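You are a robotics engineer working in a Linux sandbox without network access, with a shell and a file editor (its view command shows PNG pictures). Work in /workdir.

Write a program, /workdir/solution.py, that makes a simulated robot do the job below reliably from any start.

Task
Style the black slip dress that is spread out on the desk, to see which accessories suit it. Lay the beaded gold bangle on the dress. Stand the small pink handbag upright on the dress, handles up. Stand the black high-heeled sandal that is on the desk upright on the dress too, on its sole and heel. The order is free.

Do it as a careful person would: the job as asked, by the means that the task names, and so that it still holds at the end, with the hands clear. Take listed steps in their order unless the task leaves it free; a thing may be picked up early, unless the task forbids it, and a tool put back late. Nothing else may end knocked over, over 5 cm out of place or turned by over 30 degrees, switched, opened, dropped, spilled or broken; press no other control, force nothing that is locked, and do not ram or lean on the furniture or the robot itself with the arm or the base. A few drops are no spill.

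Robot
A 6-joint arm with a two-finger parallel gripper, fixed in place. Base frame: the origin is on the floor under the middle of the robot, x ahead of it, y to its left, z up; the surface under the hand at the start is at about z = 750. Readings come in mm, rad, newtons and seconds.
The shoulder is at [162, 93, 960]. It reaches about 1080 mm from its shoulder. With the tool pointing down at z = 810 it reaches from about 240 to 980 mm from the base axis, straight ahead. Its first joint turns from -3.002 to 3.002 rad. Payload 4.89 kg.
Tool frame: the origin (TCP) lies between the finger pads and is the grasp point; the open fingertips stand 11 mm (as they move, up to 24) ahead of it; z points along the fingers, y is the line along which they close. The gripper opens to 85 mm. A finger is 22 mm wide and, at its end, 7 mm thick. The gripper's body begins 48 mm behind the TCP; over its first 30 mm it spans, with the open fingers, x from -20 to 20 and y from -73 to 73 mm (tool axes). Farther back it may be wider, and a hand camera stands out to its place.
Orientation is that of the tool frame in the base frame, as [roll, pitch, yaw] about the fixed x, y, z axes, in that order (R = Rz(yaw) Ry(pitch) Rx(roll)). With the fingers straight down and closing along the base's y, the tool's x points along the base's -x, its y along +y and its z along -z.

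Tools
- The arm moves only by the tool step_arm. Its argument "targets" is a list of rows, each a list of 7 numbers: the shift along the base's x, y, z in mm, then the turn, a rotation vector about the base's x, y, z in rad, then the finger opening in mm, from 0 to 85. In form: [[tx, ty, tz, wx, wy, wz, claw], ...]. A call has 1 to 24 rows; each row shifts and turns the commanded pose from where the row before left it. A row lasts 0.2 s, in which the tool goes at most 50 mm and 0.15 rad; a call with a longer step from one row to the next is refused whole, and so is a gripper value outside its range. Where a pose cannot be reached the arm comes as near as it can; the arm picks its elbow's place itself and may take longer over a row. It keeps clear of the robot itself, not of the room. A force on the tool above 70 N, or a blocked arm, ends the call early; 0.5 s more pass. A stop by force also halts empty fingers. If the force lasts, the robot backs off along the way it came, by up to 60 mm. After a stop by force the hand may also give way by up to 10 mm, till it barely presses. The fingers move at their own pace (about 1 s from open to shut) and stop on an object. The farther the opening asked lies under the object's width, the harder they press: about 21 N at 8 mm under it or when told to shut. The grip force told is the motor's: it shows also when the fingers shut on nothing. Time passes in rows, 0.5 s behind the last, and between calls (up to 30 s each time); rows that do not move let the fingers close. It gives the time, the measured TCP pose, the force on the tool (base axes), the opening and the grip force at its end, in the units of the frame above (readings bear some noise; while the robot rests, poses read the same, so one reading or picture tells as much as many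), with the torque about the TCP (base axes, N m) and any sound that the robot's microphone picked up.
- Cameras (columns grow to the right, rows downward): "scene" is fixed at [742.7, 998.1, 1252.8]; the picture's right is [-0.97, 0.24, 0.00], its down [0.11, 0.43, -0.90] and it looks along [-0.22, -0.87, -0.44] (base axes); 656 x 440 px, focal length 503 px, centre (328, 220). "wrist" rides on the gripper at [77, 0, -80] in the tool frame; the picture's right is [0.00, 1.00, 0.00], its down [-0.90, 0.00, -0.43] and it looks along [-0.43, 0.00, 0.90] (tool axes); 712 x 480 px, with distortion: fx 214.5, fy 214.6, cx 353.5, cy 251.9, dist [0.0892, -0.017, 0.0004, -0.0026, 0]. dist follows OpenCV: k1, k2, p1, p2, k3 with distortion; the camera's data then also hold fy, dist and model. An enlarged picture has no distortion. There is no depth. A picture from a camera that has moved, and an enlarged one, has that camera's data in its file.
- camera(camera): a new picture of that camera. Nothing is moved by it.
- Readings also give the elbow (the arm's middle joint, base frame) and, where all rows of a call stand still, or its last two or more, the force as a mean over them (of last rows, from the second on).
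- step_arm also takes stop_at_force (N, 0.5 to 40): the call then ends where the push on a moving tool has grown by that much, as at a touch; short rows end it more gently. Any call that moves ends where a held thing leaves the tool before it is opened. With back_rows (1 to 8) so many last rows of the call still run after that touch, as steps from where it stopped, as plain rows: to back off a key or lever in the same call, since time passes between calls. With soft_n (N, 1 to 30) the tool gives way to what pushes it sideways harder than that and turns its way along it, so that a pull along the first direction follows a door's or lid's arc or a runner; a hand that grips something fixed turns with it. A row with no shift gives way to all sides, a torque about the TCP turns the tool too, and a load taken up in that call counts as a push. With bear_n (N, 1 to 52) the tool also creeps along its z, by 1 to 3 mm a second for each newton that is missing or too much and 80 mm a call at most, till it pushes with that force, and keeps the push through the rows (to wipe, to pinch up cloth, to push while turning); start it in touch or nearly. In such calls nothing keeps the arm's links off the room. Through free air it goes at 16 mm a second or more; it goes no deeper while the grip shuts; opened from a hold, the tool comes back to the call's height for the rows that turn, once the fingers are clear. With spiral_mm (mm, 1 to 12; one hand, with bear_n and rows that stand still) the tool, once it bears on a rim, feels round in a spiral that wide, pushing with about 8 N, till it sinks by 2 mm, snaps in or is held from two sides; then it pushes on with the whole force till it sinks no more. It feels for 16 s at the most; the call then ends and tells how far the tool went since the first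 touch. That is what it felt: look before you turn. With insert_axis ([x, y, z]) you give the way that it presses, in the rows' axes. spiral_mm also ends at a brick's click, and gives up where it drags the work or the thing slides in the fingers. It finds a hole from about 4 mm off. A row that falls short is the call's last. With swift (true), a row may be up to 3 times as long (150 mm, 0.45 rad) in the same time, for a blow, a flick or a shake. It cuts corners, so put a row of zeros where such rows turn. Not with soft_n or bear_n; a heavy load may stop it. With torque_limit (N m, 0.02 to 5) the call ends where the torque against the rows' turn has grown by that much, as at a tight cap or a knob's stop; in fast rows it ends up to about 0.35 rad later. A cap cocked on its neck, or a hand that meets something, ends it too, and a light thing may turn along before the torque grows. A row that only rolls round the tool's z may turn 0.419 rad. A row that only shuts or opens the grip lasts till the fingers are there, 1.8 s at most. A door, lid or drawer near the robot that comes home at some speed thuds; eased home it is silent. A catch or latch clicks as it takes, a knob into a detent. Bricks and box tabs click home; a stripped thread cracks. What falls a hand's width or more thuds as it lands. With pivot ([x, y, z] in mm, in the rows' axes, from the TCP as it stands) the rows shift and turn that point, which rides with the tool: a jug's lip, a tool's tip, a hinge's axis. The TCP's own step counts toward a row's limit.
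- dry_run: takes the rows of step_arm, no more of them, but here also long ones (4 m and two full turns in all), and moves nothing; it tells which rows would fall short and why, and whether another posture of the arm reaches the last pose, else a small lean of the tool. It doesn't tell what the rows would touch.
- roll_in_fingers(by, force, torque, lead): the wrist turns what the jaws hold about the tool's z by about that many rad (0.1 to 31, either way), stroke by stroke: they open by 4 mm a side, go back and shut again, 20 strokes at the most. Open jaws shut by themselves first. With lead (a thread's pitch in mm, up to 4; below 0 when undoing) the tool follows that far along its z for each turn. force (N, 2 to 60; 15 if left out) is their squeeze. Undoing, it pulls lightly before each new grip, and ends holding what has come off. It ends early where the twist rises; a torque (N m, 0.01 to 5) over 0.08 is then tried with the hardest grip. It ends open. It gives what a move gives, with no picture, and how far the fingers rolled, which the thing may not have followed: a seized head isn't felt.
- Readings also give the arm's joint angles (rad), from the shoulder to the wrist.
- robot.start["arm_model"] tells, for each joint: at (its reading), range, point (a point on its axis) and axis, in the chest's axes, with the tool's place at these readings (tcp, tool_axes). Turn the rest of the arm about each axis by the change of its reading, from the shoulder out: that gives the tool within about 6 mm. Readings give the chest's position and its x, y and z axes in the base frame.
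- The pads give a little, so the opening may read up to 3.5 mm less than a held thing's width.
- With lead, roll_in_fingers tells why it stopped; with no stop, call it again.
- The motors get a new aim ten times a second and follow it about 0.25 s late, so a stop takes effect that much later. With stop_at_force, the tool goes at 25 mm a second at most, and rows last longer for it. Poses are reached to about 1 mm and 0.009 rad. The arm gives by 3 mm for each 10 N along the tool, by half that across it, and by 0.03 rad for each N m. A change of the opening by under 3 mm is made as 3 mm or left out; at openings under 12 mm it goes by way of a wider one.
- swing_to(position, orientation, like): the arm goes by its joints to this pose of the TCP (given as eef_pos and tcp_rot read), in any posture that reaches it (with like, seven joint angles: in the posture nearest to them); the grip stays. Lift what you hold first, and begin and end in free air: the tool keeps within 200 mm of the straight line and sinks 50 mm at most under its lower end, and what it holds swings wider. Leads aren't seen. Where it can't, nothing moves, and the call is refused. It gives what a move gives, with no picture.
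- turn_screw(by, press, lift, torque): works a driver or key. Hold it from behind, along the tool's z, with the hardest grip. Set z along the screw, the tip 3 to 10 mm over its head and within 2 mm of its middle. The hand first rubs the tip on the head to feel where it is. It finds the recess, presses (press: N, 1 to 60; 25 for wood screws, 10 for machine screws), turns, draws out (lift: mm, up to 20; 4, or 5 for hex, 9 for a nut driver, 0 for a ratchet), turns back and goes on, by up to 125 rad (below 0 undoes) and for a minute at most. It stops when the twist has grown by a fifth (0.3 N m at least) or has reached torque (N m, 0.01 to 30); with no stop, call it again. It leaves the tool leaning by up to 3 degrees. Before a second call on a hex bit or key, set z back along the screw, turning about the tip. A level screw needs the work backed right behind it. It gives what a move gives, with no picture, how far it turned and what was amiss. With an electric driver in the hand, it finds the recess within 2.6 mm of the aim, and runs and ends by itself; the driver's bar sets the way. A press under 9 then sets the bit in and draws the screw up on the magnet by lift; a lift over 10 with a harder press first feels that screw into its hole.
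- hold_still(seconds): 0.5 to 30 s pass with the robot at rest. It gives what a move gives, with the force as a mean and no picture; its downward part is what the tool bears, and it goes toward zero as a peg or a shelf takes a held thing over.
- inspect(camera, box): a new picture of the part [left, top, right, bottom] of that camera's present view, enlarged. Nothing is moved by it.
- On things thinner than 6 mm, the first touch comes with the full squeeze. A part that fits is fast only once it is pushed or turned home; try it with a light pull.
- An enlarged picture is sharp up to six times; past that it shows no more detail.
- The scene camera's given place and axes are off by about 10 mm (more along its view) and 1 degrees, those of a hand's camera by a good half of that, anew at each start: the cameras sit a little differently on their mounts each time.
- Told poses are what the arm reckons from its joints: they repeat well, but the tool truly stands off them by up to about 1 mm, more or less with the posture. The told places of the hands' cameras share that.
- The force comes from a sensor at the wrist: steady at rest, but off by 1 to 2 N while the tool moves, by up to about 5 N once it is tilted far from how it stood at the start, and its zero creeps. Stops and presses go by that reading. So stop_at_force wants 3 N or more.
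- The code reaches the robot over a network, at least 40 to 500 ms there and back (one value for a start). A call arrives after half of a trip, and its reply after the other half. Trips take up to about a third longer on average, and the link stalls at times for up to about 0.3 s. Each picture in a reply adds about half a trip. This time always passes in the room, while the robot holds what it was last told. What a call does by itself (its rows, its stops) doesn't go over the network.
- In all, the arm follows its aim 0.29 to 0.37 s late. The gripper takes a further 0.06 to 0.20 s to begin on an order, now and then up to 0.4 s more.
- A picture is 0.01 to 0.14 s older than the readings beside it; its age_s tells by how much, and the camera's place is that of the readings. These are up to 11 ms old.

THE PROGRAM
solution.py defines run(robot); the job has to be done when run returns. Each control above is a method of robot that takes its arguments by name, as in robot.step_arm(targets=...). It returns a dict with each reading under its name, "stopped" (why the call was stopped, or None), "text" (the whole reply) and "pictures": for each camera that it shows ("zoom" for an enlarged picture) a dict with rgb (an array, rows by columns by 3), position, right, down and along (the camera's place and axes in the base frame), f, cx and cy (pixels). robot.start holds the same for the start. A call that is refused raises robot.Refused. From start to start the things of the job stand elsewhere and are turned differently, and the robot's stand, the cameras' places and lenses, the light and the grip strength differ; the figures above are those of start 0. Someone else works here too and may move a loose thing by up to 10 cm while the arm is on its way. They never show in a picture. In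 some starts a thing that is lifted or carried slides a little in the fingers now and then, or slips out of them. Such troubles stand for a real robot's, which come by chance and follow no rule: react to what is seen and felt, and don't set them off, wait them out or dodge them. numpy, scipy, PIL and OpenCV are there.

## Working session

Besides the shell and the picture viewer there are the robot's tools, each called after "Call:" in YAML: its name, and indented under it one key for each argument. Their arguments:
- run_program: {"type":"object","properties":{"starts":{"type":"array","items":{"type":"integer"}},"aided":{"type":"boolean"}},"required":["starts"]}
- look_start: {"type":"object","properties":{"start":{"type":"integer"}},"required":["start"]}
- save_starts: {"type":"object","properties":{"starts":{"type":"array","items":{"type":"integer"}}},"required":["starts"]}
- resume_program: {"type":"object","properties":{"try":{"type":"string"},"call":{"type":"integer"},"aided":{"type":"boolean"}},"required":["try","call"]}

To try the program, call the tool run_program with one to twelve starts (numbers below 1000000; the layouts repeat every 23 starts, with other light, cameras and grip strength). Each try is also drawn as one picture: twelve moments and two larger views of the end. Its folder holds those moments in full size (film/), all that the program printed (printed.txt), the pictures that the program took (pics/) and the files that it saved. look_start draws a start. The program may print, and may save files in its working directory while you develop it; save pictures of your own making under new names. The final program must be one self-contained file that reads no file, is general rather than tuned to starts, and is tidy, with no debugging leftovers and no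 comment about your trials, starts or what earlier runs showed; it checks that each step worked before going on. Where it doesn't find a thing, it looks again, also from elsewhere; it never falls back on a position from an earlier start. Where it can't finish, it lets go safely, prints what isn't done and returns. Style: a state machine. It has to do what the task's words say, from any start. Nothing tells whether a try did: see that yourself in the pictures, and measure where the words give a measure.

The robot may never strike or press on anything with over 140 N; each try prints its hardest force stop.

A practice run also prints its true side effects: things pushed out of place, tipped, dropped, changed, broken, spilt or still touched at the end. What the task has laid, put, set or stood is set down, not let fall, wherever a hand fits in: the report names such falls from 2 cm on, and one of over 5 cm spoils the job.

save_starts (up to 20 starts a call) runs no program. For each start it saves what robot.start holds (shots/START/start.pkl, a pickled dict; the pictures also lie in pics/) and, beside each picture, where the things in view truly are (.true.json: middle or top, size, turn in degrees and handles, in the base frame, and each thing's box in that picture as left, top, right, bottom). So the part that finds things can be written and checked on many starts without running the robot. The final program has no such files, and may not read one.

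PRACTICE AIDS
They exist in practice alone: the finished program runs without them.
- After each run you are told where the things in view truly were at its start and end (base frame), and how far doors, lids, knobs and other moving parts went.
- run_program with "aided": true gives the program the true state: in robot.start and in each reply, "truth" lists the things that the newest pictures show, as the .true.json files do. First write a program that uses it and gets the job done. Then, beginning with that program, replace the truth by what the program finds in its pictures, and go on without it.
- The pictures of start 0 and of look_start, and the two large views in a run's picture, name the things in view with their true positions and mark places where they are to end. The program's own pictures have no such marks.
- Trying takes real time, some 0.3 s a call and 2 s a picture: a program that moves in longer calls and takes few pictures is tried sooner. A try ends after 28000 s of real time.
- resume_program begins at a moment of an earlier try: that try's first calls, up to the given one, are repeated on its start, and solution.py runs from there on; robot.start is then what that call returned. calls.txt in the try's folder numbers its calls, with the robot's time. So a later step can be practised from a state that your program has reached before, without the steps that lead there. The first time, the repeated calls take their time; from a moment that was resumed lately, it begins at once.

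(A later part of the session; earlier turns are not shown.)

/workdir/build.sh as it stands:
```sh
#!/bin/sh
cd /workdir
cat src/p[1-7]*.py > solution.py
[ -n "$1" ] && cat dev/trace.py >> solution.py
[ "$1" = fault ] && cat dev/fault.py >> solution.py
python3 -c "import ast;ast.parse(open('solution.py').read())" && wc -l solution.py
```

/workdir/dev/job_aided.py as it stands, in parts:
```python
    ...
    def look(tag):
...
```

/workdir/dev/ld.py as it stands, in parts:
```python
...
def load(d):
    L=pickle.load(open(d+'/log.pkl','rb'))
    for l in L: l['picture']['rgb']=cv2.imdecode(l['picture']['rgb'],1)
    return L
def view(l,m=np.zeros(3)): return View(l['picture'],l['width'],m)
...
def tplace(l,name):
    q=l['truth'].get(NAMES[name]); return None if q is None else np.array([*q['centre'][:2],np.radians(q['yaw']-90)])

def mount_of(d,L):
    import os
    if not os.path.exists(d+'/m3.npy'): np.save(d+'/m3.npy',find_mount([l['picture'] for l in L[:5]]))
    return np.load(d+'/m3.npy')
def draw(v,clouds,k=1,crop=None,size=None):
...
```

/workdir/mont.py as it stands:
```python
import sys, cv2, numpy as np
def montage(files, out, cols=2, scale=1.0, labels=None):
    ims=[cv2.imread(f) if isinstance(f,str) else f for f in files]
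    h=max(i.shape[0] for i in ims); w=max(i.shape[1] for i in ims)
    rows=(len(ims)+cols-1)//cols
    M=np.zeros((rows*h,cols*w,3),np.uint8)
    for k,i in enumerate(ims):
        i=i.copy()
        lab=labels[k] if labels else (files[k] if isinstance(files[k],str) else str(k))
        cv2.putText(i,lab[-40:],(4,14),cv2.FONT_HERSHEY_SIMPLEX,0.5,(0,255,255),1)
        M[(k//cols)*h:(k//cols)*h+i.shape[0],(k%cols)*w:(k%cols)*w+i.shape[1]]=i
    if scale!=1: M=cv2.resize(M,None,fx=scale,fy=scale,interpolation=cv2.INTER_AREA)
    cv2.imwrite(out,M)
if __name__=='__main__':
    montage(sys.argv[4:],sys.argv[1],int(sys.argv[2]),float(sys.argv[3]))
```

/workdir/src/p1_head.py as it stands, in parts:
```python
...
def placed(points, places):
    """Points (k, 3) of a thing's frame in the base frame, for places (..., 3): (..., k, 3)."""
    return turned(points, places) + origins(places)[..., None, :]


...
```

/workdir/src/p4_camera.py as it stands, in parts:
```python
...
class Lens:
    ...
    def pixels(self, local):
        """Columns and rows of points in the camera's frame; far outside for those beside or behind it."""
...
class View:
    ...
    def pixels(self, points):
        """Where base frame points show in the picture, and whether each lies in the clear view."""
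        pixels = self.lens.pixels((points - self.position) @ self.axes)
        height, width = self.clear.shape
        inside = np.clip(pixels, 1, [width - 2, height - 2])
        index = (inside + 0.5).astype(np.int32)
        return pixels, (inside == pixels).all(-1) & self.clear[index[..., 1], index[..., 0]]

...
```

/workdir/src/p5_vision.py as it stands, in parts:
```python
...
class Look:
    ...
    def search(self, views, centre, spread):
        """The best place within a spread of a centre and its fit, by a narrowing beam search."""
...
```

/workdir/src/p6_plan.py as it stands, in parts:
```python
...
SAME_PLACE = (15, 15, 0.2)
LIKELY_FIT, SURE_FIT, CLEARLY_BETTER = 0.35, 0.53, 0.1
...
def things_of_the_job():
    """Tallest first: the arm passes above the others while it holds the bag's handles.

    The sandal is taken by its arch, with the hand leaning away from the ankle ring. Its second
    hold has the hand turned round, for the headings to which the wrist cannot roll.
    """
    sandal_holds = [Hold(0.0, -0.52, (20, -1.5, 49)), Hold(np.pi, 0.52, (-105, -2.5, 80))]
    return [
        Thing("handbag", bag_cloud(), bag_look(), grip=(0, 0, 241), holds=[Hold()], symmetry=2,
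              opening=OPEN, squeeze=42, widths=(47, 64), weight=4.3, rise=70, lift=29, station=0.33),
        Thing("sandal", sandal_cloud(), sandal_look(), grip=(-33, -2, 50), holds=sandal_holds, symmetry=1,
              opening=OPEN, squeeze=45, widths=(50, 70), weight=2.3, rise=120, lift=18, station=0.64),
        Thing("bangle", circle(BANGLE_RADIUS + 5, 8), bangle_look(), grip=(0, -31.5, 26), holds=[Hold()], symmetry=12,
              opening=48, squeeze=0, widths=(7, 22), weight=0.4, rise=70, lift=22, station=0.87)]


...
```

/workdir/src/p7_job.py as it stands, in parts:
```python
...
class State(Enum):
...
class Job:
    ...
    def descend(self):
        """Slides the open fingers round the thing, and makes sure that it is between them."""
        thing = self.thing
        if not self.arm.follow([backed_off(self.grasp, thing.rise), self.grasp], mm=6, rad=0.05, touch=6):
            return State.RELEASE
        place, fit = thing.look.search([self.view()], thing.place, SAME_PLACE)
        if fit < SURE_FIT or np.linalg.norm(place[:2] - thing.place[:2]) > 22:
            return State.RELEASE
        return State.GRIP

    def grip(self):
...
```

```bash
cd /workdir; for s in 161 164 170 171 172; do echo == $s; grep -B1 -E "(carry sandal     > SET_DOWN|descend sandal   > RELEASE)" runs/015_start$s/out.txt | grep -v "^--" | cut -c1-185; done
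cat > dev/one.py <<'EOF'
from ld import *
th=things_of_the_job()[1]; ims=[]
for s in (161,162,164,166,168,170,171,172):
    d=f'runs/015_start{s}'; L=load(d); m=mount_of(d,L)
    for i,l in enumerate(L):
        if l['tag'] in('descend sandal','approach sandal'):
            t=tplace(l,'sandal'); v=view(l,m); p,f=th.look.search([v],t,SAME_PLACE); c,sn=np.cos(t[2]),np.sin(t[2]); e=p-t
            if l['tag'][0]=='d' or L[i+1]['tag'][0]=='d': print(s,i,l['tag'][:3],round(c*e[0]+sn*e[1],1),round(c*e[1]-sn*e[0],1),round(np.degrees(e[2]),1),round(f,2),end=' | ' if l['tag'][0]=='a' else '\n')
            if s in(164,171) and len(ims)<6 and (l['tag'][0]=='d' or L[i+1]['tag'][0]=='d'): ims.append(draw(v,[(placed(th.cloud,t),(0,255,0)),(placed(np.array([[-105,-2.5,80]]),t),(0,0,255))]))
cv2.imwrite('v/one.png',np.vstack([np.hstack(ims[i:i+2]) for i in (0,2,4)]))
EOF
python3 dev/one.py
```

```text
== 161
 135.1 carry sandal     > CARRY    p [747.9  64.3 818.4] y 253 F [-0.7, 0.2, -4.3] w 57.1 gf 30.8 #21 est [556.9 156.4] 85 true [755.0, 92.0, 852.0] 74 tilt 0 foot 768.0  
 138.0 carry sandal     > SET_DOWN p [786.2  53.5 817.9] y 251 F [-1.0, 0.0, -4.4] w 57.1 gf 30.3 #22 est [556.9 156.4] 85 true [794.0, 81.0, 852.0] 72 tilt 0 foot 768.0  
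 172.1 carry sandal     > CARRY    p [786.4  49.4 818.5] y 252 F [-1.2, 0.1, -4.3] w 57.1 gf 30.6 #29 est [796.2  84.5] 71 true [795.0, 77.0, 853.0] 72 tilt 0 foot 769.0  
 173.6 carry sandal     > SET_DOWN p [786.7  48.1 818. ] y 251 F [-1.0, 0.6, -4.1] w 57.1 gf 31.0 #30 est [796.2  84.5] 71 true [795.0, 76.0, 852.0] 72 tilt 0 foot 768.0  
== 164
 118.5 carry sandal     > CARRY    p [870.5  33.7 817.3] y 294 F [-0.3, -1.3, -1.1] w 56.8 gf 22.6 #23 est [575.6  24.6] 113 true [857.0, 61.0, 851.0] -246 tilt 0 foot 768.0  
 121.2 carry sandal     > SET_DOWN p [910.3  41.2 818.7] y 294 F [-0.4, -0.2, -1.1] w 56.8 gf 22.9 #24 est [575.6  24.6] 113 true [897.0, 69.0, 852.0] -246 tilt 0 foot 769.0  
 142.4 approach sandal  > DESCEND  p [889.1  95.9 905.7] y 295 F [-1.2, -1.0, 1.1] w 85.3 gf 0.0 #27 est [895.8  69.5] 114 true [897.0, 68.0, 836.0] -246 tilt 0 foot 752.0  
 148.6 descend sandal   > RELEASE  p [909.7  40.3 801.2] y 294 F [-0.9, -0.6, 0.8] w 85.3 gf 0.0 #28 est [895.8  69.5] 114 true [897.0, 68.0, 836.0] -246 tilt 0 foot 752.0  
 179.5 carry sandal     > CARRY    p [880.5  37.6 818. ] y 294 F [-0.7, -0.8, -1.4] w 56.8 gf 22.7 #35 est [895.1  68.5] 114 true [866.0, 66.0, 853.0] -245 tilt 0 foot 769.0  
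 181.9 carry sandal     > SET_DOWN p [849.5  41.3 818.6] y 295 F [0.1, -1.2, -1.4] w 56.8 gf 22.5 #36 est [895.1  68.5] 114 true [835.0, 70.0, 853.0] -245 tilt 0 foot 769.0  
== 170
 111.9 carry sandal     > CARRY    p [612.4 -22.3 818.8] y 197 F [0.0, 1.8, -0.6] w 56.9 gf 38.5 #20 est [493.  -52.5] 1 true [642.0, -12.0, 853.0] 18 tilt 0 foot 769.0  
 114.4 carry sandal     > SET_DOWN p [650.7 -13.3 818.2] y 201 F [-0.7, 2.1, -1.1] w 56.9 gf 38.7 #21 est [493.  -52.5] 1 true [680.0, -1.0, 852.0] 22 tilt 0 foot 768.0  
 145.0 carry sandal     > CARRY    p [671.9 -15.4 819.7] y 213 F [-1.0, 2.2, -0.8] w 56.9 gf 38.9 #28 est [680.3  -2.4] 22 true [698.0, 2.0, 853.0] 32 tilt 1 foot 767.0  
 147.3 carry sandal     > SET_DOWN p [694.1 -15.  817.9] y 224 F [-0.9, 1.5, -1.0] w 56.9 gf 38.7 #29 est [680.3  -2.4] 22 true [717.0, 7.0, 851.0] 43 tilt 1 foot 766.0  
 177.1 carry sandal     > CARRY    p [721.8 -12.4 818.2] y 232 F [-1.5, 0.8, -0.7] w 56.9 gf 38.7 #36 est [718.2   7.9] 44 true [741.0, 12.0, 853.0] 52 tilt 1 foot 767.0  
 179.2 carry sandal     > SET_DOWN p [750.4  -4.5 817.4] y 240 F [-2.0, 1.8, -1.4] w 56.9 gf 38.6 #37 est [718.2   7.9] 44 true [766.0, 23.0, 852.0] 59 tilt 1 foot 767.0  
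== 171
  84.4 approach sandal  > DESCEND  p [574.1  44.8 904.3] y 70 F [-0.4, -0.1, 0.6] w 84.7 gf 0.1 #13 est [586.6  70.3] -109 true [586.0, 73.0, 833.0] -109 tilt 0 foot 750.0  
  90.5 descend sandal   > RELEASE  p [595.4 102.3 799.2] y 71 F [-0.3, 0.0, 0.1] w 84.7 gf 0.0 #14 est [586.6  70.3] -109 true [586.0, 73.0, 833.0] -109 tilt 0 foot 750.0  
 130.4 carry sandal     > CARRY    p [786.1 152.9 818.1] y 71 F [-0.3, 0.7, -1.5] w 56.8 gf 30.7 #25 est [586.4  70.8] -109 true [777.0, 124.0, 852.0] -109 tilt 0 foot 768.0  
 133.0 carry sandal     > SET_DOWN p [823.4 161.1 818. ] y 71 F [-0.7, 0.1, -1.4] w 56.8 gf 31.2 #26 est [586.4  70.8] -109 true [814.0, 132.0, 852.0] -109 tilt 0 foot 768.0  
== 172
  88.1 approach sandal  > DESCEND  p [561.9  12.2 904.6] y 149 F [1.2, 1.2, -0.5] w 85.1 gf 0.1 #13 est [539.7  27.2] -30 true [536.0, 28.0, 833.0] -30 tilt 0 foot 750.0  
  94.3 descend sandal   > RELEASE  p [508.8  41.7 799.1] y 150 F [1.5, 1.1, 0.1] w 85.1 gf 0.0 #14 est [539.7  27.2] -30 true [536.0, 28.0, 833.0] -30 tilt 0 foot 750.0  
 126.4 carry sandal     > CARRY    p [634.2  85.5 818.2] y 186 F [0.4, -0.5, -2.7] w 57.2 gf 32.0 #23 est [540.8  27.6] -31 true [661.0, 89.0, 854.0] 6 tilt 3 foot 763.0  
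 129.1 carry sandal     > SET_DOWN p [676.1 100.  818.2] y 198 F [-0.5, -0.8, -2.2] w 57.2 gf 31.7 #24 est [540.8  27.6] -31 true [701.0, 110.0, 853.0] 18 tilt 3 foot 763.0  
 162.1 carry sandal     > CARRY    p [742.8  85.2 817.2] y 217 F [-0.6, -1.0, -2.4] w 57.2 gf 31.5 #32 est [706.3 110.4] 19 true [766.0, 103.0, 853.0] 36 tilt 1 foot 768.0  
 164.4 carry sandal     > SET_DOWN p [775.7  78.5 818.7] y 226 F [-0.9, -1.6, -2.3] w 57.2 gf 32.7 #33 est [706.3 110.4] 19 true [796.0, 101.0, 854.0] 46 tilt 1 foot 770.0  
 195.6 carry sandal     > CARRY    p [810.2  69.8 818.7] y 236 F [-1.0, -1.8, -2.6] w 57.2 gf 31.7 #40 est [798.5 104.9] 45 true [824.0, 93.0, 854.0] 57 tilt 4 foot 761.0  
 198.0 carry sandal     > SET_DOWN p [843.6  61.3 818.5] y 248 F [-1.0, -1.6, -2.6] w 57.2 gf 31.9 #41 est [798.5 104.9] 45 true [853.0, 87.0, 853.0] 68 tilt 4 foot 762.0  
 230.6 carry sandal     > CARRY    p [874.8  50.7 818.1] y 256 F [-1.1, -1.5, -2.4] w 57.2 gf 32.0 #48 est [854.5  92.8] 68 true [881.0, 80.0, 853.0] 77 tilt 0 foot 768.0  
 232.7 carry sandal     > SET_DOWN p [904.   42.3 817.6] y 264 F [-1.2, -1.7, -2.1] w 57.2 gf 31.2 #49 est [854.5  92.8] 68 true [906.0, 72.0, 852.0] 84 tilt 0 foot 768.0  
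161 12 app 3.6 2.2 0.0 1.11 | 161 13 des 6.4 2.4 0.9 0.66
161 24 app 3.5 1.2 0.0 1.04 | 161 25 des 6.5 -1.7 -4.7 0.65
162 12 app 3.7 2.9 -0.0 1.08 | 162 13 des -0.0 0.0 -2.8 0.62
164 12 app 2.5 1.0 0.0 1.15 | 164 13 des 8.7 1.4 0.0 0.68
164 26 app 2.1 0.1 -0.0 1.03 | 164 27 des 7.4 2.9 0.9 0.47
164 30 app 2.1 0.1 -0.0 1.06 | 164 31 des 7.5 0.8 -0.9 0.55
166 12 app 2.1 -0.4 0.0 1.11 | 166 13 des 3.8 6.6 5.6 0.6
168 12 app 0.6 -1.8 -0.0 0.92 | 168 13 des 5.7 -1.9 -2.8 0.57
170 12 app 0.9 -1.9 0.0 1.12 | 170 13 des 5.6 -0.2 -1.9 0.7
170 23 app 0.5 -1.2 -0.0 1.1 | 170 24 des 4.5 -3.8 -5.6 0.74
170 31 app 1.3 -1.3 0.0 1.09 | 170 32 des 4.0 -3.9 -5.6 0.71
171 12 app 2.7 0.9 -0.0 1.05 | 171 13 des 2.6 3.9 3.8 0.52
171 16 app 2.4 -1.2 -0.9 1.07 | 171 17 des 0.2 5.0 4.7 0.53
172 12 app 2.9 0.6 -0.9 0.95 | 172 13 des -31.5 7.8 4.7 0.6
172 16 app 3.7 1.1 -0.9 0.96 | 172 17 des -2.7 2.8 2.8 0.57
172 26 app 2.7 -0.9 0.9 0.83 | 172 27 des -4.4 -1.5 -3.8 0.58
172 35 app 4.7 0.6 -0.0 0.99 | 172 36 des -4.0 0.1 -2.8 0.57
172 43 app 1.4 1.5 -0.9 1.01 | 172 44 des 1.3 -3.5 -5.6 0.62
```

View /workdir/v/one.png

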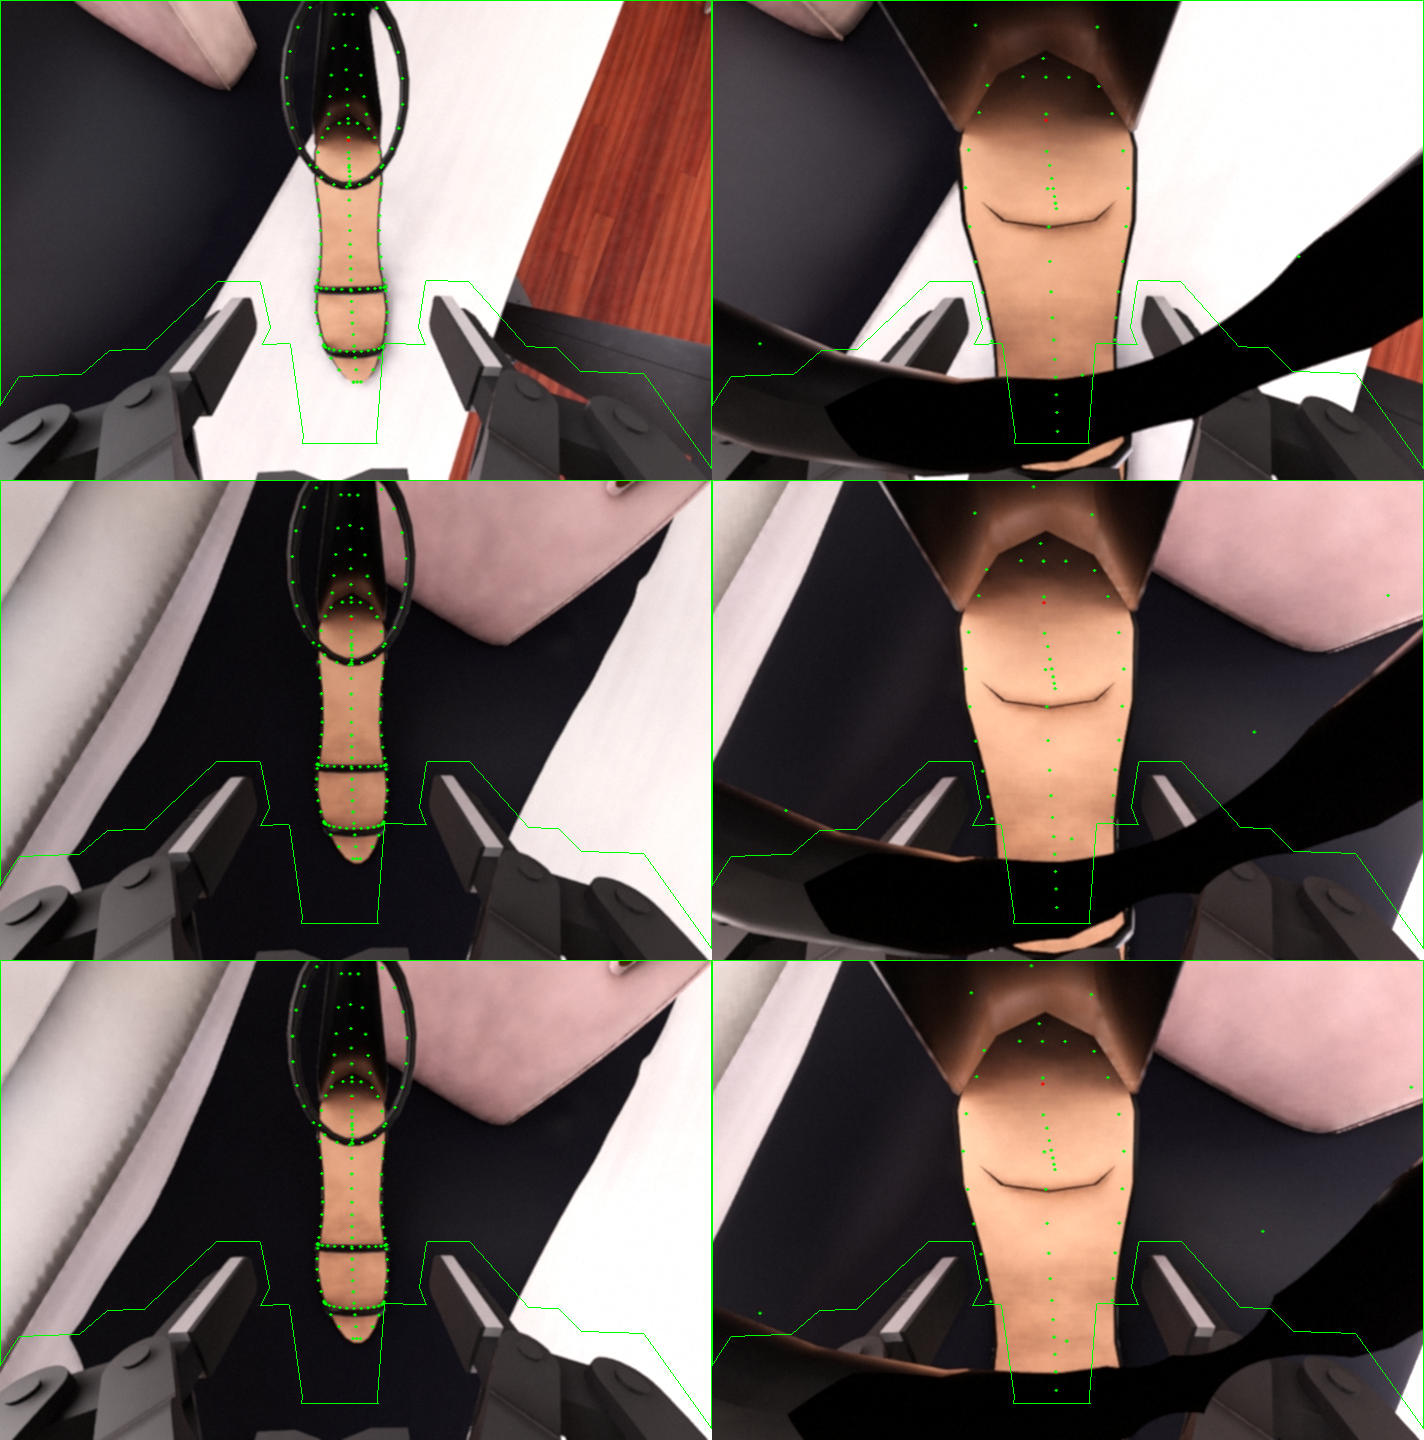

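```bash
cd /workdir; cat > dev/one.py <<'EOF'
from ld import *
T={t.name:t for t in things_of_the_job()}; th=T['sandal']
def shift(before, after, point):
    pixel = tuple(map(float, before.pixels(point)[0]))
    patch = cv2.getRectSubPix(before.light, (60, 80), pixel)
    match = cv2.matchTemplate(cv2.getRectSubPix(after.light, (66, 160), pixel), patch, cv2.TM_CCOEFF_NORMED).max(1)
    return int(np.argmax(match)-40), round(float(match.max()),2)
for s in (161,162,164,166,168,170,171,172):
    d=f'runs/015_start{s}'; L=load(d); m=mount_of(d,L)
    for lm in ((-119,-2.5,80),(-122,-2.5,86)):
        out=[]
        for l in L:
            if l['tag']=='grip sandal': g=view(l,m); t=tplace(l,'sandal'); out.append('|')
            if l['tag'] in('lift sandal','carry sandal'):
                a,b=shift(g,view(l,m),placed(np.array([lm]),t)[0]); out.append(f"{a}/{b:.2f}".replace('/0.','/.').replace('/1.00',''))
        print(s,lm[0],*out)
rng=np.random.default_rng(0); R={}
for d in sorted(glob.glob('runs/015_*')+glob.glob('runs/010_*')+glob.glob('runs/009_*')):
    L=load(d); m=mount_of(d,L)
    for l in L:
        if l['tag'].startswith('descend'):
            n=l['tag'].split()[1]; t=tplace(l,n); v=view(l,m); k=n+(' rev' if '015' in d and n=='sandal' else '')
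            f=T[n].look.search([v],t+[*rng.normal(0,2,2),0],(0,0,0))[1]
            nul=[]
            for r in (30,50,80):
                a=rng.uniform(0,6.3); nul.append(T[n].look.search([v],t+[r*np.cos(a),r*np.sin(a),0],(0,0,0))[1])
            R.setdefault(k,[]).append([f,*nul])
np.set_printoptions(precision=2)
for k,r in R.items():
    r=np.array(r); print(k,len(r),'true',np.percentile(r[:,0],[0,50]),*[f'null{x}: {np.percentile(r[:,i+1],[50,80,100])}' for i,x in enumerate((30,50,80))])
EOF
python3 dev/one.py
```

```text
161 -119 | 0 0/.99 0/.99 0/.99 0/.98 1/.97 0/.98 | 0/.99 0/.99 0/.99
161 -122 | 0 0 0/.99 0/.99 0/.99 0/.99 0/.99 | 0 0 0
162 -119 | 0/.97 0/.96 2/.95 2/.95 2/.94 3/.91 2/.93 2/.95 2/.96 1/.96 1/.96 1/.93 1/.93 1/.91
162 -122 | -1/.97 -1/.95 0/.95 0/.94 0/.94 -1/.93 -1/.93 0/.93 0/.93 0/.93 -1/.92 -1/.91 -1/.91 -1/.89
164 -119 | 1/.98 2/.93 2/.94 2/.92 2/.91 3/.90 3/.90 3/.92 3/.92 | 0 0/.99 0/.99
164 -122 | 0/.98 0/.95 1/.95 1/.94 1/.94 1/.93 1/.94 1/.93 1/.93 | 0 0 0/.99
166 -119 | 1/.96 -1/.93 -1/.92 -1/.88 -1/.88 -1/.89 -1/.89 -1/.88 -1/.87 -1/.87 -1/.87 -1/.87 -1/.86 -1/.85
166 -122 | 0/.97 0/.95 0/.95 0/.91 0/.93 0/.93 0/.92 -1/.91 -1/.90 -1/.91 -1/.90 -1/.90 -1/.90 0/.89
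168 -119 | 0 0/.99 1/.99 1/.98 1/.98 1/.97 1/.97
168 -122 | 0/.99 0/.98 0/.97 0/.96 0/.96 1/.94 1/.94
170 -119 | 0/.99 0/.96 2/.93 2/.92 1/.94 2/.90 | 0/.99 0/.96 -2/.88 | 0/.99 0/.98 0/.99
170 -122 | 0/.99 0/.96 1/.94 0/.92 0/.96 1/.95 | 0/.99 0/.98 -1/.93 | 0/.99 0/.99 0/.99
171 -119 | 0/.98 1/.93 1/.94 1/.96 1/.96 1/.95 1/.95
171 -122 | 0/.98 0/.94 0/.94 0/.94 0/.91 0/.91 0/.92
172 -119 | 1/.98 1/.97 7/.86 12/.87 12/.89 | 0/.99 -1/.91 -1/.89 0/.89 | 0/.99 11/.97 11/.97 | 0/.99 0/.99 1/.97
172 -122 | 0/.99 0/.99 -1/.93 10/.95 10/.97 | 0/.99 -1/.96 -1/.95 -1/.95 | 0/.99 12/.91 12/.93 | 0/.99 0/.98 0/.95
handbag 32 true [0.71 0.87] null30: [0.45 0.55 0.65] null50: [0.23 0.42 0.48] null80: [0.15 0.22 0.38]
sandal 31 true [0.74 0.9 ] null30: [0.55 0.68 0.85] null50: [0.25 0.48 0.68] null80: [0.1  0.27 0.45]
bangle 32 true [0.8  0.99] null30: [0.1  0.19 0.35] null50: [0.1  0.12 0.2 ] null80: [0.07 0.09 0.14]
sandal rev 18 true [0.48 0.6 ] null30: [0.51 0.58 0.64] null50: [0.3  0.43 0.49] null80: [0.08 0.1  0.31]
```

```bash
cd /workdir; python3 - <<'EOF'
def rep(a,b):
    global s
    assert s.count(a)==1,(s.count(a),a)
    s=s.replace(a,b)
p='src/p6_plan.py'; s=open(p).read()
rep("(-105, -2.5, 80)","(-122, -2.5, 86)")
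open(p,'w').write(s)
p='src/p7_job.py'; s=open(p).read()
rep('''        place, fit = thing.look.search([self.view()], thing.place, SAME_PLACE)
        if fit < SURE_FIT or np.linalg.norm(place[:2] - thing.place[:2]) > 22:
            return State.RELEASE
        return State.GRIP
''','''        _, fit = thing.look.search([self.view()], thing.place, (0, 0, 0))
        return State.GRIP if fit > LIKELY_FIT else State.RELEASE
''')
open(p,'w').write(s)
EOF
./build.sh dev; cat >> solution.py <<'EOF'


_things = things_of_the_job
def things_of_the_job():
    T = _things(); T[1].holds.reverse(); return T
EOF
```

```text
1122 solution.py
```

Call:
run_program:
  starts: [184,185,187,188,189,190,191,192,193,194,195,218]
  aided: true

```text
start 184: the program ran to its end; ended at 286 s after 150 calls; force stops 0; side effects: none; picture: runs/016_start184/film.png
truly, at the start (base frame, mm): beaded bangle middle [551.0, 491.0, 755.0], turned 16.0 degrees; slip dress middle [905.0, -1.0, 752.0], its own corners (two of the hem, then the upper outer ends) [[675.0, -373.0, 751.0], [1134.0, -374.0, 751.0], [1013.0, 549.0, 751.0], [798.0, 549.0, 751.0]], the middle of its top edge [905.0, 349.0, 751.0], 100% lying open; small handbag middle [438.0, -218.0, 876.0], turned -180.0 degrees; black evening sandal middle [559.0, 152.0, 833.0], turned 175.0 degrees
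truly, at the end (base frame, mm): beaded bangle middle [810.0, 265.0, 759.0], turned 21.0 degrees; slip dress middle [905.0, -2.0, 752.0], its own corners (two of the hem, then the upper outer ends) [[675.0, -373.0, 751.0], [1134.0, -374.0, 751.0], [1013.0, 545.0, 751.0], [798.0, 545.0, 751.0]], the middle of its top edge [905.0, 345.0, 751.0], 100% lying open; small handbag middle [851.0, -148.0, 878.0], turned -180.0 degrees; black evening sandal middle [952.0, 82.0, 836.0], turned -166.0 degrees
truly, parts that move: jewellery box lid turns from 0 (shut) to 105 (open) degrees: -0 at the start, -0 to -0 on the way, -0 at the end; notebook cover turns from 178 (shut) to 0 (open) degrees: 0 at the start, 0 to 0 on the way, 0 at the end
149s carry sandal > SET_DOWN w 57.0 
180s carry sandal > SET_DOWN w 57.0 
Done: the handbag, the sandal and the bangle are on the dress.

start 185: the program ran to its end; ended at 213 s after 121 calls; force stops 0; side effects: none; picture: runs/016_start185/film.png
truly, at the start (base frame, mm): beaded bangle middle [582.0, 98.0, 755.0], turned 87.0 degrees; slip dress middle [905.0, 49.0, 752.0], its own corners (two of the hem, then the upper outer ends) [[675.0, -323.0, 751.0], [1134.0, -324.0, 751.0], [1013.0, 599.0, 751.0], [798.0, 599.0, 751.0]], the middle of its top edge [905.0, 399.0, 751.0], 100% lying open; small handbag middle [531.0, -85.0, 876.0], turned 129.0 degrees; black evening sandal middle [441.0, 191.0, 833.0], turned -1.0 degrees
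truly, at the end (base frame, mm): beaded bangle middle [890.0, 306.0, 759.0], turned 78.0 degrees; slip dress middle [905.0, 49.0, 752.0], its own corners (two of the hem, then the upper outer ends) [[675.0, -323.0, 751.0], [1134.0, -323.0, 751.0], [1013.0, 598.0, 751.0], [797.0, 597.0, 751.0]], the middle of its top edge [904.0, 398.0, 751.0], 100% lying open; small handbag middle [889.0, -107.0, 878.0], turned 130.0 degrees; black evening sandal middle [815.0, 125.0, 836.0], turned -2.0 degrees
Done: the handbag, the sandal and the bangle are on the dress.

start 187: the program ran to its end; ended at 220 s after 112 calls; force stops 0; side effects: none; picture: runs/016_start187/film.png
truly, at the start (base frame, mm): beaded bangle middle [571.0, 423.0, 755.0], turned -52.0 degrees; slip dress middle [905.0, -1.0, 752.0], its own corners (two of the hem, then the upper outer ends) [[675.0, -373.0, 751.0], [1134.0, -374.0, 751.0], [1013.0, 549.0, 751.0], [798.0, 549.0, 751.0]], the middle of its top edge [905.0, 349.0, 751.0], 100% lying open; small handbag middle [538.0, -199.0, 876.0], turned -100.0 degrees; black evening sandal middle [577.0, 23.0, 833.0], turned -157.0 degrees
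truly, at the end (base frame, mm): beaded bangle middle [821.0, 256.0, 759.0], turned -58.0 degrees; slip dress middle [903.0, -1.0, 752.0], its own corners (two of the hem, then the upper outer ends) [[672.0, -373.0, 751.0], [1135.0, -373.0, 751.0], [1013.0, 549.0, 751.0], [798.0, 549.0, 751.0]], the middle of its top edge [905.0, 349.0, 751.0], 100% lying open; small handbag middle [873.0, -151.0, 878.0], turned -101.0 degrees; black evening sandal middle [972.0, 78.0, 836.0], turned -157.0 degrees
truly, parts that move: jewellery box lid turns from 0 (shut) to 105 (open) degrees: -0 at the start, -0 to -0 on the way, -0 at the end; notebook cover turns from 178 (shut) to 0 (open) degrees: 0 at the start, 0 to 0 on the way, 0 at the end
Done: the handbag, the sandal and the bangle are on the dress.

start 188: the program ran to its end; ended at 244 s after 131 calls; force stops 0; side effects: none; picture: runs/016_start188/film.png
truly, at the start (base frame, mm): beaded bangle middle [549.0, 402.0, 755.0], turned -46.0 degrees; slip dress middle [855.0, -51.0, 752.0], its own corners (two of the hem, then the upper outer ends) [[625.0, -423.0, 751.0], [1084.0, -424.0, 751.0], [963.0, 499.0, 751.0], [748.0, 499.0, 751.0]], the middle of its top edge [855.0, 299.0, 751.0], 100% lying open; small handbag middle [500.0, -509.0, 876.0], turned 127.0 degrees; black evening sandal middle [472.0, -52.0, 833.0], turned -141.0 degrees
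truly, at the end (base frame, mm): beaded bangle middle [925.0, 201.0, 759.0], turned -53.0 degrees; slip dress middle [855.0, -51.0, 752.0], its own corners (two of the hem, then the upper outer ends) [[625.0, -423.0, 751.0], [1084.0, -424.0, 751.0], [963.0, 499.0, 751.0], [748.0, 499.0, 751.0]], the middle of its top edge [855.0, 299.0, 751.0], 100% lying open; small handbag middle [832.0, -215.0, 878.0], turned 126.0 degrees; black evening sandal middle [882.0, 21.0, 836.0], turned -140.0 degrees
truly, parts that move: lint roller drum turns from 0 (shut) to 360 (open) degrees: 0 at the start, 0 to 0 on the way, 0 at the end; jewellery box lid turns from 0 (shut) to 105 (open) degrees: -0 at the start, -0 to -0 on the way, -0 at the end; notebook cover turns from 178 (shut) to 0 (open) degrees: 0 at the start, 0 to 0 on the way, 0 at the end
44s carry handbag > SET_DOWN w 42.4 stopped in row 7: the held thing left th
Done: the handbag, the sandal and the bangle are on the dress.

start 189: the program ran to its end; ended at 258 s after 133 calls; force stops 0; side effects: none; picture: runs/016_start189/film.png
truly, at the start (base frame, mm): beaded bangle middle [556.0, 506.0, 755.0], turned -113.0 degrees; slip dress middle [955.0, 49.0, 752.0], its own corners (two of the hem, then the upper outer ends) [[725.0, -323.0, 751.0], [1184.0, -324.0, 751.0], [1063.0, 599.0, 751.0], [848.0, 599.0, 751.0]], the middle of its top edge [955.0, 399.0, 751.0], 100% lying open; small handbag middle [674.0, -374.0, 876.0], turned -1.0 degrees; black evening sandal middle [556.0, -117.0, 833.0], turned 127.0 degrees
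truly, at the end (base frame, mm): beaded bangle middle [875.0, 346.0, 759.0], turned -113.0 degrees; slip dress middle [955.0, 49.0, 752.0], its own corners (two of the hem, then the upper outer ends) [[725.0, -323.0, 751.0], [1184.0, -324.0, 751.0], [1063.0, 599.0, 751.0], [848.0, 599.0, 751.0]], the middle of its top edge [955.0, 399.0, 751.0], 100% lying open; small handbag middle [869.0, -104.0, 878.0], turned 0.0 degrees; black evening sandal middle [935.0, 141.0, 836.0], turned -152.0 degrees
truly, parts that move: lint roller drum turns from 0 (shut) to 360 (open) degrees: 0 at the start, 0 to 0 on the way, 0 at the end; jewellery box lid turns from 0 (shut) to 105 (open) degrees: -0 at the start, -0 to -0 on the way, -0 at the end; notebook cover turns from 178 (shut) to 0 (open) degrees: 0 at the start, 0 to 0 on the way, 0 at the end
116s carry sandal > SET_DOWN w 56.8 
Done: the handbag, the sandal and the bangle are on the dress.

start 190: the program ran to its end; ended at 205 s after 114 calls; force stops 0; side effects: none; picture: runs/016_start190/film.png
truly, at the start (base frame, mm): beaded bangle middle [601.0, 287.0, 755.0], turned 96.0 degrees; slip dress middle [905.0, -51.0, 752.0], its own corners (two of the hem, then the upper outer ends) [[675.0, -423.0, 751.0], [1134.0, -424.0, 751.0], [1013.0, 499.0, 751.0], [798.0, 499.0, 751.0]], the middle of its top edge [905.0, 299.0, 751.0], 100% lying open; small handbag middle [548.0, -447.0, 876.0], turned -133.0 degrees; black evening sandal middle [494.0, -27.0, 833.0], turned -151.0 degrees
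truly, at the end (base frame, mm): beaded bangle middle [911.0, 206.0, 759.0], turned 88.0 degrees; slip dress middle [905.0, -51.0, 752.0], its own corners (two of the hem, then the upper outer ends) [[675.0, -423.0, 751.0], [1134.0, -424.0, 751.0], [1013.0, 498.0, 751.0], [797.0, 499.0, 751.0]], the middle of its top edge [905.0, 299.0, 751.0], 100% lying open; small handbag middle [873.0, -207.0, 878.0], turned -133.0 degrees; black evening sandal middle [887.0, 13.0, 836.0], turned -151.0 degrees
truly, parts that move: jewellery box lid turns from 0 (shut) to 105 (open) degrees: -0 at the start, -0 to -0 on the way, -0 at the end
Done: the handbag, the sandal and the bangle are on the dress.

start 191: the program ran to its end; ended at 192 s after 108 calls; force stops 0; side effects: none; picture: runs/016_start191/film.png
truly, at the start (base frame, mm): beaded bangle middle [485.0, 317.0, 755.0], turned -93.0 degrees; slip dress middle [955.0, -1.0, 752.0], its own corners (two of the hem, then the upper outer ends) [[725.0, -373.0, 751.0], [1184.0, -374.0, 751.0], [1063.0, 549.0, 751.0], [848.0, 549.0, 751.0]], the middle of its top edge [955.0, 349.0, 751.0], 100% lying open; small handbag middle [560.0, -445.0, 876.0], turned -98.0 degrees; black evening sandal middle [624.0, 49.0, 833.0], turned 160.0 degrees
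truly, at the end (base frame, mm): beaded bangle middle [875.0, 296.0, 759.0], turned -98.0 degrees; slip dress middle [954.0, -1.0, 752.0], its own corners (two of the hem, then the upper outer ends) [[723.0, -373.0, 751.0], [1184.0, -374.0, 751.0], [1063.0, 549.0, 751.0], [847.0, 548.0, 751.0]], the middle of its top edge [955.0, 349.0, 751.0], 100% lying open; small handbag middle [881.0, -142.0, 878.0], turned -97.0 degrees; black evening sandal middle [875.0, 82.0, 836.0], turned 161.0 degrees
truly, parts that move: lint roller drum turns from 0 (shut) to 360 (open) degrees: 0 at the start, 0 to 0 on the way, 0 at the end
Done: the handbag, the sandal and the bangle are on the dress.

start 192: the program ran to its end; ended at 201 s after 106 calls; force stops 0; side effects: none; picture: runs/016_start192/film.png
truly, at the start (base frame, mm): beaded bangle middle [570.0, 400.0, 755.0], turned 118.0 degrees; slip dress middle [955.0, 49.0, 752.0], its own corners (two of the hem, then the upper outer ends) [[725.0, -323.0, 751.0], [1184.0, -324.0, 751.0], [1063.0, 599.0, 751.0], [848.0, 599.0, 751.0]], the middle of its top edge [955.0, 399.0, 751.0], 100% lying open; small handbag middle [613.0, -237.0, 876.0], turned -109.0 degrees; black evening sandal middle [540.0, 61.0, 833.0], turned -45.0 degrees
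truly, at the end (base frame, mm): beaded bangle middle [860.0, 307.0, 759.0], turned 113.0 degrees; slip dress middle [952.0, 51.0, 752.0], its own corners (two of the hem, then the upper outer ends) [[715.0, -317.0, 751.0], [1184.0, -324.0, 751.0], [1063.0, 599.0, 751.0], [848.0, 599.0, 751.0]], the middle of its top edge [955.0, 399.0, 751.0], 100% lying open; small handbag middle [883.0, -98.0, 878.0], turned -125.0 degrees; black evening sandal middle [883.0, 134.0, 836.0], turned -44.0 degrees
truly, parts that move: jewellery box lid turns from 0 (shut) to 105 (open) degrees: -0 at the start, -0 to -0 on the way, -0 at the end
Done: the handbag, the sandal and the bangle are on the dress.

start 193: the program ran to its end; ended at 245 s after 130 calls; force stops 0; side effects: none; picture: runs/016_start193/film.png
truly, at the start (base frame, mm): beaded bangle middle [464.0, 314.0, 755.0], turned 119.0 degrees; slip dress middle [855.0, -51.0, 752.0], its own corners (two of the hem, then the upper outer ends) [[625.0, -423.0, 751.0], [1084.0, -424.0, 751.0], [963.0, 499.0, 751.0], [748.0, 499.0, 751.0]], the middle of its top edge [855.0, 299.0, 751.0], 100% lying open; small handbag middle [433.0, -321.0, 876.0], turned 151.0 degrees; black evening sandal middle [491.0, -54.0, 833.0], turned 92.0 degrees
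truly, at the end (base frame, mm): beaded bangle middle [751.0, 201.0, 759.0], turned 112.0 degrees; slip dress middle [855.0, -50.0, 752.0], its own corners (two of the hem, then the upper outer ends) [[625.0, -423.0, 751.0], [1085.0, -422.0, 751.0], [963.0, 499.0, 751.0], [748.0, 499.0, 751.0]], the middle of its top edge [855.0, 299.0, 751.0], 100% lying open; small handbag middle [869.0, -203.0, 878.0], turned 151.0 degrees; black evening sandal middle [794.0, 16.0, 836.0], turned 130.0 degrees
truly, parts that move: jewellery box lid turns from 0 (shut) to 105 (open) degrees: -0 at the start, -0 to -0 on the way, -0 at the end
127s carry sandal > SET_DOWN w 57.4 
Done: the handbag, the sandal and the bangle are on the dress.

start 194: the program ran to its end; ended at 227 s after 131 calls; force stops 0; side effects: none; picture: runs/016_start194/film.png
truly, at the start (base frame, mm): beaded bangle middle [544.0, 502.0, 755.0], turned 13.0 degrees; slip dress middle [905.0, 49.0, 752.0], its own corners (two of the hem, then the upper outer ends) [[675.0, -323.0, 751.0], [1134.0, -324.0, 751.0], [1013.0, 599.0, 751.0], [798.0, 599.0, 751.0]], the middle of its top edge [905.0, 399.0, 751.0], 100% lying open; small handbag middle [563.0, -173.0, 876.0], turned -45.0 degrees; black evening sandal middle [586.0, 73.0, 833.0], turned -19.0 degrees
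truly, at the end (base frame, mm): beaded bangle middle [820.0, 351.0, 759.0], turned 38.0 degrees; slip dress middle [905.0, 49.0, 752.0], its own corners (two of the hem, then the upper outer ends) [[675.0, -323.0, 751.0], [1134.0, -324.0, 751.0], [1013.0, 599.0, 751.0], [798.0, 599.0, 751.0]], the middle of its top edge [905.0, 399.0, 751.0], 100% lying open; small handbag middle [847.0, -88.0, 878.0], turned -43.0 degrees; black evening sandal middle [821.0, 147.0, 836.0], turned -19.0 degrees
truly, parts that move: jewellery box lid turns from 0 (shut) to 105 (open) degrees: -0 at the start, -0 to -0 on the way, -0 at the end; notebook cover turns from 178 (shut) to 0 (open) degrees: 0 at the start, 0 to 0 on the way, 0 at the end
38s lift handbag > SET_DOWN w 42.8 stopped in row 8: the held thing left th
122s carry sandal > SET_DOWN w 56.8 
Done: the handbag, the sandal and the bangle are on the dress.

start 195: the program ran to its end; ended at 206 s after 114 calls; force stops 0; side effects: none; picture: runs/016_start195/film.png
truly, at the start (base frame, mm): beaded bangle middle [477.0, 232.0, 755.0], turned -27.0 degrees; slip dress middle [905.0, -1.0, 752.0], its own corners (two of the hem, then the upper outer ends) [[675.0, -373.0, 751.0], [1134.0, -374.0, 751.0], [1013.0, 549.0, 751.0], [798.0, 549.0, 751.0]], the middle of its top edge [905.0, 349.0, 751.0], 100% lying open; small handbag middle [505.0, -278.0, 876.0], turned -131.0 degrees; black evening sandal middle [536.0, 28.0, 833.0], turned 60.0 degrees
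truly, at the end (base frame, mm): beaded bangle middle [939.0, 271.0, 759.0], turned 24.0 degrees; slip dress middle [905.0, -1.0, 752.0], its own corners (two of the hem, then the upper outer ends) [[675.0, -373.0, 751.0], [1134.0, -374.0, 751.0], [1013.0, 549.0, 751.0], [798.0, 549.0, 751.0]], the middle of its top edge [905.0, 349.0, 751.0], 100% lying open; small handbag middle [869.0, -147.0, 878.0], turned -131.0 degrees; black evening sandal middle [807.0, 91.0, 836.0], turned 151.0 degrees
Done: the handbag, the sandal and the bangle are on the dress.

start 218: the program ran to its end; ended at 204 s after 110 calls; force stops 0; side effects: none; picture: runs/016_start218/film.png
truly, at the start (base frame, mm): beaded bangle middle [477.0, 232.0, 755.0], turned -27.0 degrees; slip dress middle [905.0, -1.0, 752.0], its own corners (two of the hem, then the upper outer ends) [[675.0, -373.0, 751.0], [1134.0, -374.0, 751.0], [1013.0, 549.0, 751.0], [798.0, 549.0, 751.0]], the middle of its top edge [905.0, 349.0, 751.0], 100% lying open; small handbag middle [505.0, -278.0, 876.0], turned -131.0 degrees; black evening sandal middle [536.0, 28.0, 833.0], turned 60.0 degrees
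truly, at the end (base frame, mm): beaded bangle middle [831.0, 292.0, 759.0], turned -23.0 degrees; slip dress middle [905.0, -1.0, 752.0], its own corners (two of the hem, then the upper outer ends) [[675.0, -373.0, 751.0], [1134.0, -374.0, 751.0], [1013.0, 549.0, 751.0], [797.0, 548.0, 751.0]], the middle of its top edge [905.0, 349.0, 751.0], 100% lying open; small handbag middle [863.0, -152.0, 878.0], turned -132.0 degrees; black evening sandal middle [813.0, 86.0, 836.0], turned 151.0 degrees
Done: the handbag, the sandal and the bangle are on the dress.
```

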